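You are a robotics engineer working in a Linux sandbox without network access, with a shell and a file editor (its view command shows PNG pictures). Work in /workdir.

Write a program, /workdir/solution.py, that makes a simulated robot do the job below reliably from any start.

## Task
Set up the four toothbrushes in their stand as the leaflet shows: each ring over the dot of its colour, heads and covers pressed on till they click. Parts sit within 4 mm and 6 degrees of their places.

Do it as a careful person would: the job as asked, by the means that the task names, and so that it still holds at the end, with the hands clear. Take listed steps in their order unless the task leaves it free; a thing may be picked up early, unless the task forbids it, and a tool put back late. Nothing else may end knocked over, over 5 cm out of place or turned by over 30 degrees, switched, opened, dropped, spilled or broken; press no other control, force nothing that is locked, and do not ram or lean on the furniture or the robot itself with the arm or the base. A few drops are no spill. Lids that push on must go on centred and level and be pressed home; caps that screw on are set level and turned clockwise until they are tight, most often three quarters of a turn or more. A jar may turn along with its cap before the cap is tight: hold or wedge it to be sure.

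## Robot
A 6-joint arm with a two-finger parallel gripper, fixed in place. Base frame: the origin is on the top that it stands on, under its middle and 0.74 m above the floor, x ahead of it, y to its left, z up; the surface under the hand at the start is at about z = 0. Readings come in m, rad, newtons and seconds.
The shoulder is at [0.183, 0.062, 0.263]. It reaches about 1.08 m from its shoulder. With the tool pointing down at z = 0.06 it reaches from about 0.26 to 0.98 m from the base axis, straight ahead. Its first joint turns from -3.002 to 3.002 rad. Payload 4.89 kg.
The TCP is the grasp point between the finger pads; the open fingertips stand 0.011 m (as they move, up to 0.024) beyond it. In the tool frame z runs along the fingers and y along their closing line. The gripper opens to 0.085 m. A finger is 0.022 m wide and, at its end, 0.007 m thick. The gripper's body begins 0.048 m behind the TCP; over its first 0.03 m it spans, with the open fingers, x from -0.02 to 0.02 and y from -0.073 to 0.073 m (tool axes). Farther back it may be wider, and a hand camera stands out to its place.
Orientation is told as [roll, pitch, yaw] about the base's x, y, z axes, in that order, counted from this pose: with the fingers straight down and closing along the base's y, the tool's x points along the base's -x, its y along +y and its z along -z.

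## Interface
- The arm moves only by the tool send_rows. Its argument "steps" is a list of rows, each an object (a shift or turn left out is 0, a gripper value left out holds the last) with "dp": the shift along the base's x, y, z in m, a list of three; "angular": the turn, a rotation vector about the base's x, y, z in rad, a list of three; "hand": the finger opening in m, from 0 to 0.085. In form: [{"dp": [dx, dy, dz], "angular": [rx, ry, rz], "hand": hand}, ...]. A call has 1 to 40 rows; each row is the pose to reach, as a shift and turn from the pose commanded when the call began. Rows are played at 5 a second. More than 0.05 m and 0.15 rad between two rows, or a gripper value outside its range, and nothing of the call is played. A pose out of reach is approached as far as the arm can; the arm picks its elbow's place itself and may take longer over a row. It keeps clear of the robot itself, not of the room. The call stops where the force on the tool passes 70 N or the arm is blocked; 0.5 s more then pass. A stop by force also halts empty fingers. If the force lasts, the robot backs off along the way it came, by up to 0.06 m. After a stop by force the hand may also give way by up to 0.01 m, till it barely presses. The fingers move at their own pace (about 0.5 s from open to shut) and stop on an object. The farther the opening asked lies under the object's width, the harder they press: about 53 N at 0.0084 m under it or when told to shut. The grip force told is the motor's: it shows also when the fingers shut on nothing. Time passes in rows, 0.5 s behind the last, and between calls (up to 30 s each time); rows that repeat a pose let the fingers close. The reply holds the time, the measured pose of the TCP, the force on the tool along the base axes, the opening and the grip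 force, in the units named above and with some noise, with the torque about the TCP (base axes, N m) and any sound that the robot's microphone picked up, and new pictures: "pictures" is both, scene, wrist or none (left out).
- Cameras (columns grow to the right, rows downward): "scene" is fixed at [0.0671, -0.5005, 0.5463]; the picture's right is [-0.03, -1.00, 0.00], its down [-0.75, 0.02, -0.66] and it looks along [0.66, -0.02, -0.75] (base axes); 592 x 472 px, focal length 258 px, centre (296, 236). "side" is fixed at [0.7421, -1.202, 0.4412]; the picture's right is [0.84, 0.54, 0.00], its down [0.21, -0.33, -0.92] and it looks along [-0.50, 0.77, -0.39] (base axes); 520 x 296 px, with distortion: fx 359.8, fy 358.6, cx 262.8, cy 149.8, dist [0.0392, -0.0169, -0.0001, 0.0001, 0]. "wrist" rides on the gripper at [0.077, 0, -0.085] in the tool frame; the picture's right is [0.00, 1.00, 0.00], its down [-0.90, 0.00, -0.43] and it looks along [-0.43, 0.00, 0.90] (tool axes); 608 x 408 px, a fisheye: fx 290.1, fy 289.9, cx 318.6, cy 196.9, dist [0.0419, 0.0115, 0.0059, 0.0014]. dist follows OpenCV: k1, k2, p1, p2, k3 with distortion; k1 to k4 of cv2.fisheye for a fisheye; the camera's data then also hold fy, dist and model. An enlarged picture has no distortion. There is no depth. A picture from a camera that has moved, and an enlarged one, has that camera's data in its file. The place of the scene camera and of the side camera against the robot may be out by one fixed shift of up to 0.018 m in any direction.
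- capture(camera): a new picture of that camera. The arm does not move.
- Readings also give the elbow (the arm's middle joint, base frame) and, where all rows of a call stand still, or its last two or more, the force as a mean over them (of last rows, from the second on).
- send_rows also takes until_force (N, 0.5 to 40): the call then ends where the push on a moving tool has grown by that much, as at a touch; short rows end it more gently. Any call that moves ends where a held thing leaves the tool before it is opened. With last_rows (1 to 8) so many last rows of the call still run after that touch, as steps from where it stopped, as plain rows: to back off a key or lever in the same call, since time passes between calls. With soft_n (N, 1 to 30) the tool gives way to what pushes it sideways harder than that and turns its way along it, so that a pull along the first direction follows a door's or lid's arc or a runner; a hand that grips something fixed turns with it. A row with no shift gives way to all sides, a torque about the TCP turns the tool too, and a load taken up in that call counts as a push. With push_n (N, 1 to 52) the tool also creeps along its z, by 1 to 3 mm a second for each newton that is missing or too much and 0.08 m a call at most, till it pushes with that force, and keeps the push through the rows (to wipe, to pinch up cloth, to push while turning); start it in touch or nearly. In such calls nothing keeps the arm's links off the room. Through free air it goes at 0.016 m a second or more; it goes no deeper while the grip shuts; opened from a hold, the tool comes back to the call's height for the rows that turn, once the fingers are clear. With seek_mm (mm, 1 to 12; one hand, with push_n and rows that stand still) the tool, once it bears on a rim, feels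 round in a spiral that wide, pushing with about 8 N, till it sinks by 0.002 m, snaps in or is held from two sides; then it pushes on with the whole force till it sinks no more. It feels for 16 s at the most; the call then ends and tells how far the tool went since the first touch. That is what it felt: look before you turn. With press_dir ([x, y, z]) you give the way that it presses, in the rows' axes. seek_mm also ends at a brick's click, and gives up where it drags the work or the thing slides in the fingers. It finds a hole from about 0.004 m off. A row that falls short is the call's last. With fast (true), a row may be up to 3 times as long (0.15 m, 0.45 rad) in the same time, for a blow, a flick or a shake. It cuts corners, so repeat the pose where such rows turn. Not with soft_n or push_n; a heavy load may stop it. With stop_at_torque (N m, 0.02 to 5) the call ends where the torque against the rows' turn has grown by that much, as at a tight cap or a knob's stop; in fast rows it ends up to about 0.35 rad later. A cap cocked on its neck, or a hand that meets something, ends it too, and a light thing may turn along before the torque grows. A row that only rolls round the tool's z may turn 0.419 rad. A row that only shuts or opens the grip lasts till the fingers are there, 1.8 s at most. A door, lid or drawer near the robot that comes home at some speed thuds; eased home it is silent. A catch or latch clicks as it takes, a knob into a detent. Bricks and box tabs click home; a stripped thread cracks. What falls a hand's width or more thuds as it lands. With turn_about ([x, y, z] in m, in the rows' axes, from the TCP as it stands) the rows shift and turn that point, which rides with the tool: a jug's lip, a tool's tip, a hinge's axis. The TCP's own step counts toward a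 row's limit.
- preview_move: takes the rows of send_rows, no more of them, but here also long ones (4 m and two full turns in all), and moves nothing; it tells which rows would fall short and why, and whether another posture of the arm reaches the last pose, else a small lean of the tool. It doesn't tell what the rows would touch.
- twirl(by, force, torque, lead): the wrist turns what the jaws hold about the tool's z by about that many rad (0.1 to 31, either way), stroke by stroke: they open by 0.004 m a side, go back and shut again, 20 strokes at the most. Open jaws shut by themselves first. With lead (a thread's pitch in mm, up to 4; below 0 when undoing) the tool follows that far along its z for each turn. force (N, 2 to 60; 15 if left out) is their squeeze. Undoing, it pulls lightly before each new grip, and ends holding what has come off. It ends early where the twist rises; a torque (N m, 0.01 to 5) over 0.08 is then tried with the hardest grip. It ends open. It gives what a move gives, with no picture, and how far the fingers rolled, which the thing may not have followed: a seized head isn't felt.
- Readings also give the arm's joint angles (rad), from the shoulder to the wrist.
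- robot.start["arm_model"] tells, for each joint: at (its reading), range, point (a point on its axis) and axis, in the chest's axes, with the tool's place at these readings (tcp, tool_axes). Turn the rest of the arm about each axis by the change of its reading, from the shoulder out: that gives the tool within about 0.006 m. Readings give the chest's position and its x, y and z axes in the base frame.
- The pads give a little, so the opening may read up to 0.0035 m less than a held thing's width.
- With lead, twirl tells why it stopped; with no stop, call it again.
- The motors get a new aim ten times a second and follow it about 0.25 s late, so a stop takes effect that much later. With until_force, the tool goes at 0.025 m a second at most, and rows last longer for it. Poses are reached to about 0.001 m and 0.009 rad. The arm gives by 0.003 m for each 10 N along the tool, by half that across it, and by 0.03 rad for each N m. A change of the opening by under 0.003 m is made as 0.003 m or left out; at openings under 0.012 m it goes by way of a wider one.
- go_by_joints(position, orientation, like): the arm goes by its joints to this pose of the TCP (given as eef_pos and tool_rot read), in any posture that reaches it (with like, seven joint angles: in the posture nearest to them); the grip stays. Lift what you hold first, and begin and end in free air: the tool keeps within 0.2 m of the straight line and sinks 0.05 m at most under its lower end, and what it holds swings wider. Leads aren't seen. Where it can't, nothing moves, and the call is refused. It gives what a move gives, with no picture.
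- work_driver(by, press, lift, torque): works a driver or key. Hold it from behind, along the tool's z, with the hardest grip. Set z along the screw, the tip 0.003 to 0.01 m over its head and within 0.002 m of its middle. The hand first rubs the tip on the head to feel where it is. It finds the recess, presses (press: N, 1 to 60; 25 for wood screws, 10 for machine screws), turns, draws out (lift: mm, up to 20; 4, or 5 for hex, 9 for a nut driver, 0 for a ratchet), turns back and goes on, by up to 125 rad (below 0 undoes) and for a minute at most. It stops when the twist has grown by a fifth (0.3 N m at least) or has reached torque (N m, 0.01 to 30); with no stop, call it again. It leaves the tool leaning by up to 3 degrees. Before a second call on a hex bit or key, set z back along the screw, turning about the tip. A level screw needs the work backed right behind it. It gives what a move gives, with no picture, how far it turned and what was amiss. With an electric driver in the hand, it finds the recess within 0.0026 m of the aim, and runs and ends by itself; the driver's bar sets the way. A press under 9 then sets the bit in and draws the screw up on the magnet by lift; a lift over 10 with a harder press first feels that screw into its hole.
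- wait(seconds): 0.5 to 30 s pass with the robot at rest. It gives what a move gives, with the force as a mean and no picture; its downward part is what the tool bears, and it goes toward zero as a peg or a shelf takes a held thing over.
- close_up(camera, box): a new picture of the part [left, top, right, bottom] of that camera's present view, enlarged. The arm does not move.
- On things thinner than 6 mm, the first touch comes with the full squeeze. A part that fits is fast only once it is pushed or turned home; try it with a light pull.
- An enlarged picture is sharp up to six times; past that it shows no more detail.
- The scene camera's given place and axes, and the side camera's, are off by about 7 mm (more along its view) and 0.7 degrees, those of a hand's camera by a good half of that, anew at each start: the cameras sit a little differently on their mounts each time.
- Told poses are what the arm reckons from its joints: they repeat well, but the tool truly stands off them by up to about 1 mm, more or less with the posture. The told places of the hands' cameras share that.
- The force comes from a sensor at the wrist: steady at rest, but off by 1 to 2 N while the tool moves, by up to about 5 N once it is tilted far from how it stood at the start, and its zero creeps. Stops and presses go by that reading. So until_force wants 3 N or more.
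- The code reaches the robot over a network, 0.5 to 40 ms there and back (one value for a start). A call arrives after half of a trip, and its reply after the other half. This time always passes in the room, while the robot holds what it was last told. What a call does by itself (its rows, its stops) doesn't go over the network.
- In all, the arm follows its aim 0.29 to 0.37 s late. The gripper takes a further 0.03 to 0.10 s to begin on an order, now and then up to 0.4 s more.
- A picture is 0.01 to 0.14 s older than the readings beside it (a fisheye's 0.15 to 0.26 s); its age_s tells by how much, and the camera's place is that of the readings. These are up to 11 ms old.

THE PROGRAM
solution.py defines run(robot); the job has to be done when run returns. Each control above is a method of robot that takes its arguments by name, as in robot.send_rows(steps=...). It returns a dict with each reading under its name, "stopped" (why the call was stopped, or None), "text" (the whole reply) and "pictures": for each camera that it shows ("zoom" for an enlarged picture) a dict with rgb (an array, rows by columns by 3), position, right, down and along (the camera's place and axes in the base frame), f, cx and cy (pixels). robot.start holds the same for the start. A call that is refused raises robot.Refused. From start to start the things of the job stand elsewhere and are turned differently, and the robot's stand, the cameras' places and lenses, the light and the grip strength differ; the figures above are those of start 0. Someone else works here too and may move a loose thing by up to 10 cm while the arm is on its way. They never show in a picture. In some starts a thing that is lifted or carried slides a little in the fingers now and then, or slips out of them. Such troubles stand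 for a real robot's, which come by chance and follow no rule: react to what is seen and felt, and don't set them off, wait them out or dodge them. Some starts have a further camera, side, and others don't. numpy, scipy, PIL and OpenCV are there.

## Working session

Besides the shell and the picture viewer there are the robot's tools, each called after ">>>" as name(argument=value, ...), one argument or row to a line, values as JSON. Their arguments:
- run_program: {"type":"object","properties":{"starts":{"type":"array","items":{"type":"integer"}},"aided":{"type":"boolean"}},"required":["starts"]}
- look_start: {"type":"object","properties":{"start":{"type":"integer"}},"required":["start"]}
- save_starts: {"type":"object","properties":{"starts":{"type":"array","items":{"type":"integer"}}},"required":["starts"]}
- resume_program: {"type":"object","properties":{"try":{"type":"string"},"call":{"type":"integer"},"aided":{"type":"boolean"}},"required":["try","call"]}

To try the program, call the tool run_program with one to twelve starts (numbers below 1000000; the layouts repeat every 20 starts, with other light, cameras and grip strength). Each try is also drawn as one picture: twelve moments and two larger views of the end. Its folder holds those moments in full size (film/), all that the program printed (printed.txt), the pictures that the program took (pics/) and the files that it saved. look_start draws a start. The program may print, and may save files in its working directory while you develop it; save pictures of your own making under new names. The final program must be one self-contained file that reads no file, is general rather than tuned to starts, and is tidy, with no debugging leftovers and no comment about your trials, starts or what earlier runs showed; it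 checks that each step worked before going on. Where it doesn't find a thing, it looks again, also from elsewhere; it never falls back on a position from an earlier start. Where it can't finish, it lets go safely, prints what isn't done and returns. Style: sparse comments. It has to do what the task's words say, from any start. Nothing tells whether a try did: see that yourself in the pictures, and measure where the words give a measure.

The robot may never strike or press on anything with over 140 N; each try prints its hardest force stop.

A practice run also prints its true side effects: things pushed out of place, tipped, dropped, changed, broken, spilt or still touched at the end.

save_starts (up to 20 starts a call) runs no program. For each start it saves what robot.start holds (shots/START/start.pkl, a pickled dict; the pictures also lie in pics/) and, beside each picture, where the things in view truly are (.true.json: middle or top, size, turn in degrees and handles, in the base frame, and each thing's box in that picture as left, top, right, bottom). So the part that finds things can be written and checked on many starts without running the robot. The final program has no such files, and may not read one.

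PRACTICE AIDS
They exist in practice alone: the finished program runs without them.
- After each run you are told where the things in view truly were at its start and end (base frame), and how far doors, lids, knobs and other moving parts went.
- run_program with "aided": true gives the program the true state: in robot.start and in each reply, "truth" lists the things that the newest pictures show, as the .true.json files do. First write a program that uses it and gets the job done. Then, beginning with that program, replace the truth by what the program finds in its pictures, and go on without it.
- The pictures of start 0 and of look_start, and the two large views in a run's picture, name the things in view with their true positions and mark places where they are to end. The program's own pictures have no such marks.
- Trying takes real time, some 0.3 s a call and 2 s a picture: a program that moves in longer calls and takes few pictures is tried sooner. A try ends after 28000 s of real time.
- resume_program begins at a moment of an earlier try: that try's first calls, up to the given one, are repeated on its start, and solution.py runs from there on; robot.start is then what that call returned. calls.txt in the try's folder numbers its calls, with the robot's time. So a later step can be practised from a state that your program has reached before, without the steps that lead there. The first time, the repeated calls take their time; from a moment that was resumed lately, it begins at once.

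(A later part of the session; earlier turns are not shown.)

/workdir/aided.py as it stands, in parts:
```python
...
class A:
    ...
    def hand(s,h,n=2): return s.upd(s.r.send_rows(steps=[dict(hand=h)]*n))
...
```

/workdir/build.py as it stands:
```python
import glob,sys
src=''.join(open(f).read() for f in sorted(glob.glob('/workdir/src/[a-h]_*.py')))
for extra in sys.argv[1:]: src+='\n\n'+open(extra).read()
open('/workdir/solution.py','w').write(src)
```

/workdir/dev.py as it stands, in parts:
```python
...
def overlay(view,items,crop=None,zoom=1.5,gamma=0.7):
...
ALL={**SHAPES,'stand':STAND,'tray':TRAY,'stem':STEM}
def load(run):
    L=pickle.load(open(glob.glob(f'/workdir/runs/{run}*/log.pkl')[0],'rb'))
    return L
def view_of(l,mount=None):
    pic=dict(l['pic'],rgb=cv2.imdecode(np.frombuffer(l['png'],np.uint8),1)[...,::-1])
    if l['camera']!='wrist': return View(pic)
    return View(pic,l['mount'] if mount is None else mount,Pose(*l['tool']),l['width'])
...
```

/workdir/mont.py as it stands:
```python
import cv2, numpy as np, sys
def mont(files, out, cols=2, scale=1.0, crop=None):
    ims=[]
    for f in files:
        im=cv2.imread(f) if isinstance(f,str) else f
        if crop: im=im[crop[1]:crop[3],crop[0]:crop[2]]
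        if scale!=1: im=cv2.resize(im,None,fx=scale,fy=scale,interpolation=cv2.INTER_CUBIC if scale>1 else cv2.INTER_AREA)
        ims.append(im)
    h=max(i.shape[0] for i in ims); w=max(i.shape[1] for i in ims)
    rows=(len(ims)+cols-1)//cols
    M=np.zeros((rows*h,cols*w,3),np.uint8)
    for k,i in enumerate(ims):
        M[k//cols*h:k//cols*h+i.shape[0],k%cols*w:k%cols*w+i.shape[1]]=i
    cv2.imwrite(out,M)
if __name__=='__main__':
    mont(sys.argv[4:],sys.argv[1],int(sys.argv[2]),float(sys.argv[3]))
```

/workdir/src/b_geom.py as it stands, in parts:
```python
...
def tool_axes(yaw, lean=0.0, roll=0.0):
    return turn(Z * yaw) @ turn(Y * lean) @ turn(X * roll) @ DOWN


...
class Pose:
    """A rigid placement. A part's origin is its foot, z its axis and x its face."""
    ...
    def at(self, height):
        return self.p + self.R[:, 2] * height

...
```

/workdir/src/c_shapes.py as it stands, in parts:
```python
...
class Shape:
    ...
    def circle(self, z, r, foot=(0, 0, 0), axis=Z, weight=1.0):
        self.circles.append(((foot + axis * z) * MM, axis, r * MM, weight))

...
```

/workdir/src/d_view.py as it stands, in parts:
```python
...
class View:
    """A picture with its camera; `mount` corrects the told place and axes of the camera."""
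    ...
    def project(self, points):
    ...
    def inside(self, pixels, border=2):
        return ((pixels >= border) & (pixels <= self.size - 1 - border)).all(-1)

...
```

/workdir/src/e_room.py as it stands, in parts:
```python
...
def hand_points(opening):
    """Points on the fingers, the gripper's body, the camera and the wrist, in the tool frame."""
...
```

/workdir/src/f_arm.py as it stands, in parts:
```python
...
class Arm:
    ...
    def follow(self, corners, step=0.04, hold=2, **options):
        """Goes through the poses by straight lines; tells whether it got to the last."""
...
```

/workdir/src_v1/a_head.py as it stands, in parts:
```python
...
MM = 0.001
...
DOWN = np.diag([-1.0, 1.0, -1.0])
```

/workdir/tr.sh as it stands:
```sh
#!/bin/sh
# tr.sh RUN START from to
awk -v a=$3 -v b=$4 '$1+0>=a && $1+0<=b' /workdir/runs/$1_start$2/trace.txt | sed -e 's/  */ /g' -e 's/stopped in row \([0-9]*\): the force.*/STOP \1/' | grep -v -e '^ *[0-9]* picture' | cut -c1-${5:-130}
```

>>> run_program(
  starts=[15,16,17,18,19],
  aided=true,
)

```text
start 15: the program ran to its end; ended at 1249 s after 599 calls; force stops 0; side effects: none; picture: runs/023_start15/film.png
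truly, at the start (base frame, m): toothbrush stand middle [0.345, -0.506, 0.018], turned -20.0 degrees; toothbrush handle middle [0.227, -0.842, 0.078], turned 77.0 degrees; blue marker ring middle [0.352, -0.743, 0.008], turned 51.0 degrees; toothbrush handle middle [0.241, -0.783, 0.078], turned 77.0 degrees; pink marker ring middle [0.301, -0.858, 0.008], turned 77.0 degrees; toothbrush handle middle [0.254, -0.725, 0.078], turned 77.0 degrees; green marker ring middle [0.341, -0.683, 0.008], turned 77.0 degrees; toothbrush handle middle [0.267, -0.666, 0.078], turned 77.0 degrees; orange marker ring middle [0.359, -0.824, 0.004], turned -17.0 degrees; sonic brush head middle [0.319, -0.305, 0.037], turned 85.0 degrees; travel cover middle [0.242, -0.298, 0.047], turned 85.0 degrees; sonic brush head middle [0.324, -0.245, 0.037], turned 85.0 degrees; travel cover middle [0.247, -0.238, 0.047], turned 85.0 degrees; sonic brush head middle [0.329, -0.185, 0.037], turned 85.0 degrees; travel cover middle [0.253, -0.178, 0.047], turned 85.0 degrees; sonic brush head middle [0.335, -0.125, 0.037], turned 85.0 degrees
truly, at the end (base frame, m): 
The orange brush: its ring and what follows are not done: the fingers met something on the way down.
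real 1298 s, cpu 185 s, pictures 152

start 16: the program ran to its end; ended at 1139 s after 516 calls; force stops 0; side effects: none; picture: runs/023_start16/film.png
truly, at the start (base frame, m): toothbrush stand middle [0.335, -0.499, 0.018], turned -58.0 degrees; toothbrush handle middle [0.301, -0.885, 0.078], turned 92.0 degrees; blue marker ring middle [0.425, -0.806, 0.004], turned -82.0 degrees; toothbrush handle middle [0.299, -0.825, 0.078], turned 92.0 degrees; pink marker ring middle [0.377, -0.882, 0.008], turned 92.0 degrees; toothbrush handle middle [0.296, -0.765, 0.078], turned 92.0 degrees; green marker ring middle [0.37, -0.702, 0.008], turned 92.0 degrees; toothbrush handle middle [0.294, -0.705, 0.078], turned 92.0 degrees; orange marker ring middle [0.453, -0.765, 0.004], turned 176.0 degrees; sonic brush head middle [0.374, -0.3, 0.037], turned 90.0 degrees; travel cover middle [0.297, -0.3, 0.047], turned 90.0 degrees; sonic brush head middle [0.374, -0.24, 0.037], turned 90.0 degrees; travel cover middle [0.297, -0.24, 0.047], turned 90.0 degrees; sonic brush head middle [0.374, -0.18, 0.037], turned 90.0 degrees; travel cover middle [0.297, -0.18, 0.047], turned 90.0 degrees; sonic brush head middle [0.374, -0.12, 0.037], turned 90.0 degrees
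truly, at the end (base frame, m): toothbrush stand middle [0.335, -0.499, 0.018], turned -58.0 degrees; toothbrush handle middle [0.419, -0.611, 0.014], turned -55.0 degrees; blue marker ring middle [0.288, -0.422, 0.13], turned 131.0 degrees; toothbrush handle middle [0.352, -0.524, 0.082], turned -58.0 degrees; pink marker ring middle [0.319, -0.473, 0.13], turned 15.0 degrees; toothbrush handle middle [0.319, -0.473, 0.082], turned -58.0 degrees; green marker ring middle [0.352, -0.524, 0.13], turned 74.0 degrees; toothbrush handle middle [0.288, -0.422, 0.082], turned -58.0 degrees; orange marker ring middle [0.453, -0.765, 0.004], turned 176.0 degrees; sonic brush head middle [0.287, -0.423, 0.168], turned -58.0 degrees; travel cover middle [0.288, -0.422, 0.163], turned 151.0 degrees; sonic brush head middle [0.318, -0.473, 0.168], turned -58.0 degrees; travel cover middle [0.319, -0.473, 0.163], turned -58.0 degrees; sonic brush head middle [0.394, -0.473, 0.006], turned -124.0 degrees; travel cover middle [0.297, -0.18, 0.047], turned 90.0 degrees; sonic brush head middle [0.374, -0.12, 0.037], turned 90.0 degrees
The orange brush: its handle and what follows are not done: there is no way to take hold of it.
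The green brush: its head and what follows are not done: there is no way to take hold of it.
real 1202 s, cpu 230 s, pictures 158

start 17: the program ran to its end; ended at 860 s after 467 calls; force stops 0; side effects: none; picture: runs/023_start17/film.png
truly, at the start (base frame, m): toothbrush stand middle [0.342, -0.512, 0.018], turned 144.0 degrees; toothbrush handle middle [0.295, -0.864, 0.078], turned 89.0 degrees; blue marker ring middle [0.439, -0.827, 0.004], turned 9.0 degrees; toothbrush handle middle [0.296, -0.804, 0.078], turned 89.0 degrees; pink marker ring middle [0.371, -0.865, 0.008], turned 89.0 degrees; toothbrush handle middle [0.297, -0.744, 0.078], turned 89.0 degrees; green marker ring middle [0.374, -0.685, 0.008], turned 89.0 degrees; toothbrush handle middle [0.298, -0.684, 0.078], turned 89.0 degrees; orange marker ring middle [0.392, -0.811, 0.008], turned -70.0 degrees; sonic brush head middle [0.374, -0.3, 0.037], turned 90.0 degrees; travel cover middle [0.297, -0.3, 0.047], turned 90.0 degrees; sonic brush head middle [0.374, -0.24, 0.037], turned 90.0 degrees; travel cover middle [0.297, -0.24, 0.047], turned 90.0 degrees; sonic brush head middle [0.374, -0.18, 0.037], turned 90.0 degrees; travel cover middle [0.297, -0.18, 0.047], turned 90.0 degrees; sonic brush head middle [0.374, -0.12, 0.037], turned 90.0 degrees
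truly, at the end (base frame, m): toothbrush stand middle [0.342, -0.512, 0.018], turned 144.0 degrees; toothbrush handle middle [0.269, -0.458, 0.082], turned 144.0 degrees; blue marker ring middle [0.413, -0.564, 0.13], turned 52.0 degrees; toothbrush handle middle [0.318, -0.494, 0.082], turned 144.0 degrees; pink marker ring middle [0.366, -0.53, 0.13], turned -166.0 degrees; toothbrush handle middle [0.366, -0.53, 0.082], turned 143.0 degrees; green marker ring middle [0.318, -0.494, 0.13], turned 113.0 degrees; toothbrush handle middle [0.413, -0.564, 0.082], turned 143.0 degrees; orange marker ring middle [0.269, -0.458, 0.13], turned 54.0 degrees; sonic brush head middle [0.414, -0.564, 0.168], turned 143.0 degrees; travel cover middle [0.413, -0.564, 0.163], turned -176.0 degrees; sonic brush head middle [0.366, -0.529, 0.168], turned 144.0 degrees; travel cover middle [0.366, -0.53, 0.163], turned 144.0 degrees; sonic brush head middle [0.319, -0.494, 0.168], turned 143.0 degrees; travel cover middle [0.318, -0.494, 0.163], turned 143.0 degrees; sonic brush head middle [0.269, -0.458, 0.168], turned 144.0 degrees
real 990 s, cpu 131 s, pictures 114

start 18: the program ran to its end; ended at 1144 s after 538 calls; force stops 0; side effects: none; picture: runs/023_start18/film.png
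truly, at the start (base frame, m): toothbrush stand middle [0.335, -0.543, 0.018], turned 9.0 degrees; toothbrush handle middle [0.297, -0.83, 0.078], turned 90.0 degrees; blue marker ring middle [0.357, -0.684, 0.008], turned -16.0 degrees; toothbrush handle middle [0.297, -0.77, 0.078], turned 90.0 degrees; pink marker ring middle [0.373, -0.83, 0.008], turned 90.0 degrees; toothbrush handle middle [0.297, -0.71, 0.078], turned 90.0 degrees; green marker ring middle [0.373, -0.65, 0.008], turned 90.0 degrees; toothbrush handle middle [0.297, -0.65, 0.078], turned 90.0 degrees; orange marker ring middle [0.465, -0.726, 0.004], turned 68.0 degrees; sonic brush head middle [0.374, -0.25, 0.037], turned 90.0 degrees; travel cover middle [0.297, -0.25, 0.047], turned 90.0 degrees; sonic brush head middle [0.374, -0.19, 0.037], turned 90.0 degrees; travel cover middle [0.297, -0.19, 0.047], turned 90.0 degrees; sonic brush head middle [0.374, -0.13, 0.037], turned 90.0 degrees; travel cover middle [0.297, -0.13, 0.047], turned 90.0 degrees; sonic brush head middle [0.374, -0.07, 0.037], turned 90.0 degrees
truly, at the end (base frame, m): toothbrush stand middle [0.335, -0.543, 0.018], turned 9.0 degrees; toothbrush handle middle [0.424, -0.53, 0.082], turned 9.0 degrees; blue marker ring middle [0.395, -0.658, 0.008], turned -19.0 degrees; toothbrush handle middle [0.364, -0.539, 0.082], turned 8.0 degrees; pink marker ring middle [0.305, -0.548, 0.13], turned -17.0 degrees; toothbrush handle middle [0.305, -0.548, 0.082], turned 8.0 degrees; green marker ring middle [0.395, -0.631, 0.008], turned 71.0 degrees; toothbrush handle middle [0.246, -0.557, 0.082], turned 8.0 degrees; orange marker ring middle [0.424, -0.531, 0.13], turned -13.0 degrees; sonic brush head middle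 [0.305, -0.548, 0.168], turned 8.0 degrees; travel cover middle [0.305, -0.548, 0.163], turned -22.0 degrees; sonic brush head middle [0.424, -0.531, 0.168], turned 8.0 degrees; travel cover middle [0.424, -0.53, 0.163], turned -32.0 degrees; sonic brush head middle [0.374, -0.13, 0.037], turned 90.0 degrees; travel cover middle [0.297, -0.13, 0.047], turned 90.0 degrees; sonic brush head middle [0.374, -0.07, 0.037], turned 90.0 degrees
The blue brush: its ring and what follows are not done: the fingers met something on the way down.
The green brush: its ring and what follows are not done: the fingers did not close on it.
real 1135 s, cpu 139 s, pictures 151

start 19: the program ran to its end; ended at 1282 s after 637 calls; force stops 0; side effects: none; picture: runs/023_start19/film.png
truly, at the start (base frame, m): toothbrush stand middle [0.402, -0.5, 0.018], turned -177.0 degrees; toothbrush handle middle [0.297, -0.88, 0.078], turned 90.0 degrees; blue marker ring middle [0.339, -0.831, 0.008], turned 64.0 degrees; toothbrush handle middle [0.297, -0.82, 0.078], turned 90.0 degrees; pink marker ring middle [0.373, -0.88, 0.008], turned 90.0 degrees; toothbrush handle middle [0.297, -0.76, 0.078], turned 90.0 degrees; green marker ring middle [0.373, -0.7, 0.008], turned 90.0 degrees; toothbrush handle middle [0.297, -0.7, 0.078], turned 90.0 degrees; orange marker ring middle [0.336, -0.708, 0.008], turned -124.0 degrees; sonic brush head middle [0.369, -0.302, 0.037], turned 85.0 degrees; travel cover middle [0.293, -0.294, 0.047], turned 85.0 degrees; sonic brush head middle [0.375, -0.242, 0.037], turned 85.0 degrees; travel cover middle [0.299, -0.235, 0.047], turned 85.0 degrees; sonic brush head middle [0.381, -0.182, 0.037], turned 85.0 degrees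; travel cover middle [0.305, -0.175, 0.047], turned 85.0 degrees; sonic brush head middle [0.387, -0.123, 0.037], turned 85.0 degrees
truly, at the end (base frame, m): toothbrush stand middle [0.402, -0.5, 0.018], turned -177.0 degrees; toothbrush handle middle [0.312, -0.505, 0.082], turned 170.0 degrees; blue marker ring middle [0.493, -0.493, 0.13], turned 147.0 degrees; toothbrush handle middle [0.372, -0.502, 0.082], turned -177.0 degrees; pink marker ring middle [0.431, -0.498, 0.13], turned -117.0 degrees; toothbrush handle middle [0.432, -0.498, 0.082], turned -176.0 degrees; green marker ring middle [0.372, -0.502, 0.13], turned -157.0 degrees; toothbrush handle middle [0.492, -0.494, 0.082], turned -179.0 degrees; orange marker ring middle [0.312, -0.504, 0.13], turned 1.0 degrees; sonic brush head middle [0.492, -0.493, 0.168], turned -177.0 degrees; travel cover middle [0.492, -0.494, 0.163], turned 147.0 degrees; sonic brush head middle [0.432, -0.497, 0.168], turned -177.0 degrees; travel cover middle [0.432, -0.498, 0.163], turned 93.0 degrees; sonic brush head middle [0.372, -0.501, 0.168], turned -177.0 degrees; travel cover middle [0.372, -0.502, 0.163], turned -177.0 degrees; sonic brush head middle [0.312, -0.504, 0.168], turned -164.0 degrees
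real 1422 s, cpu 241 s, pictures 161
```

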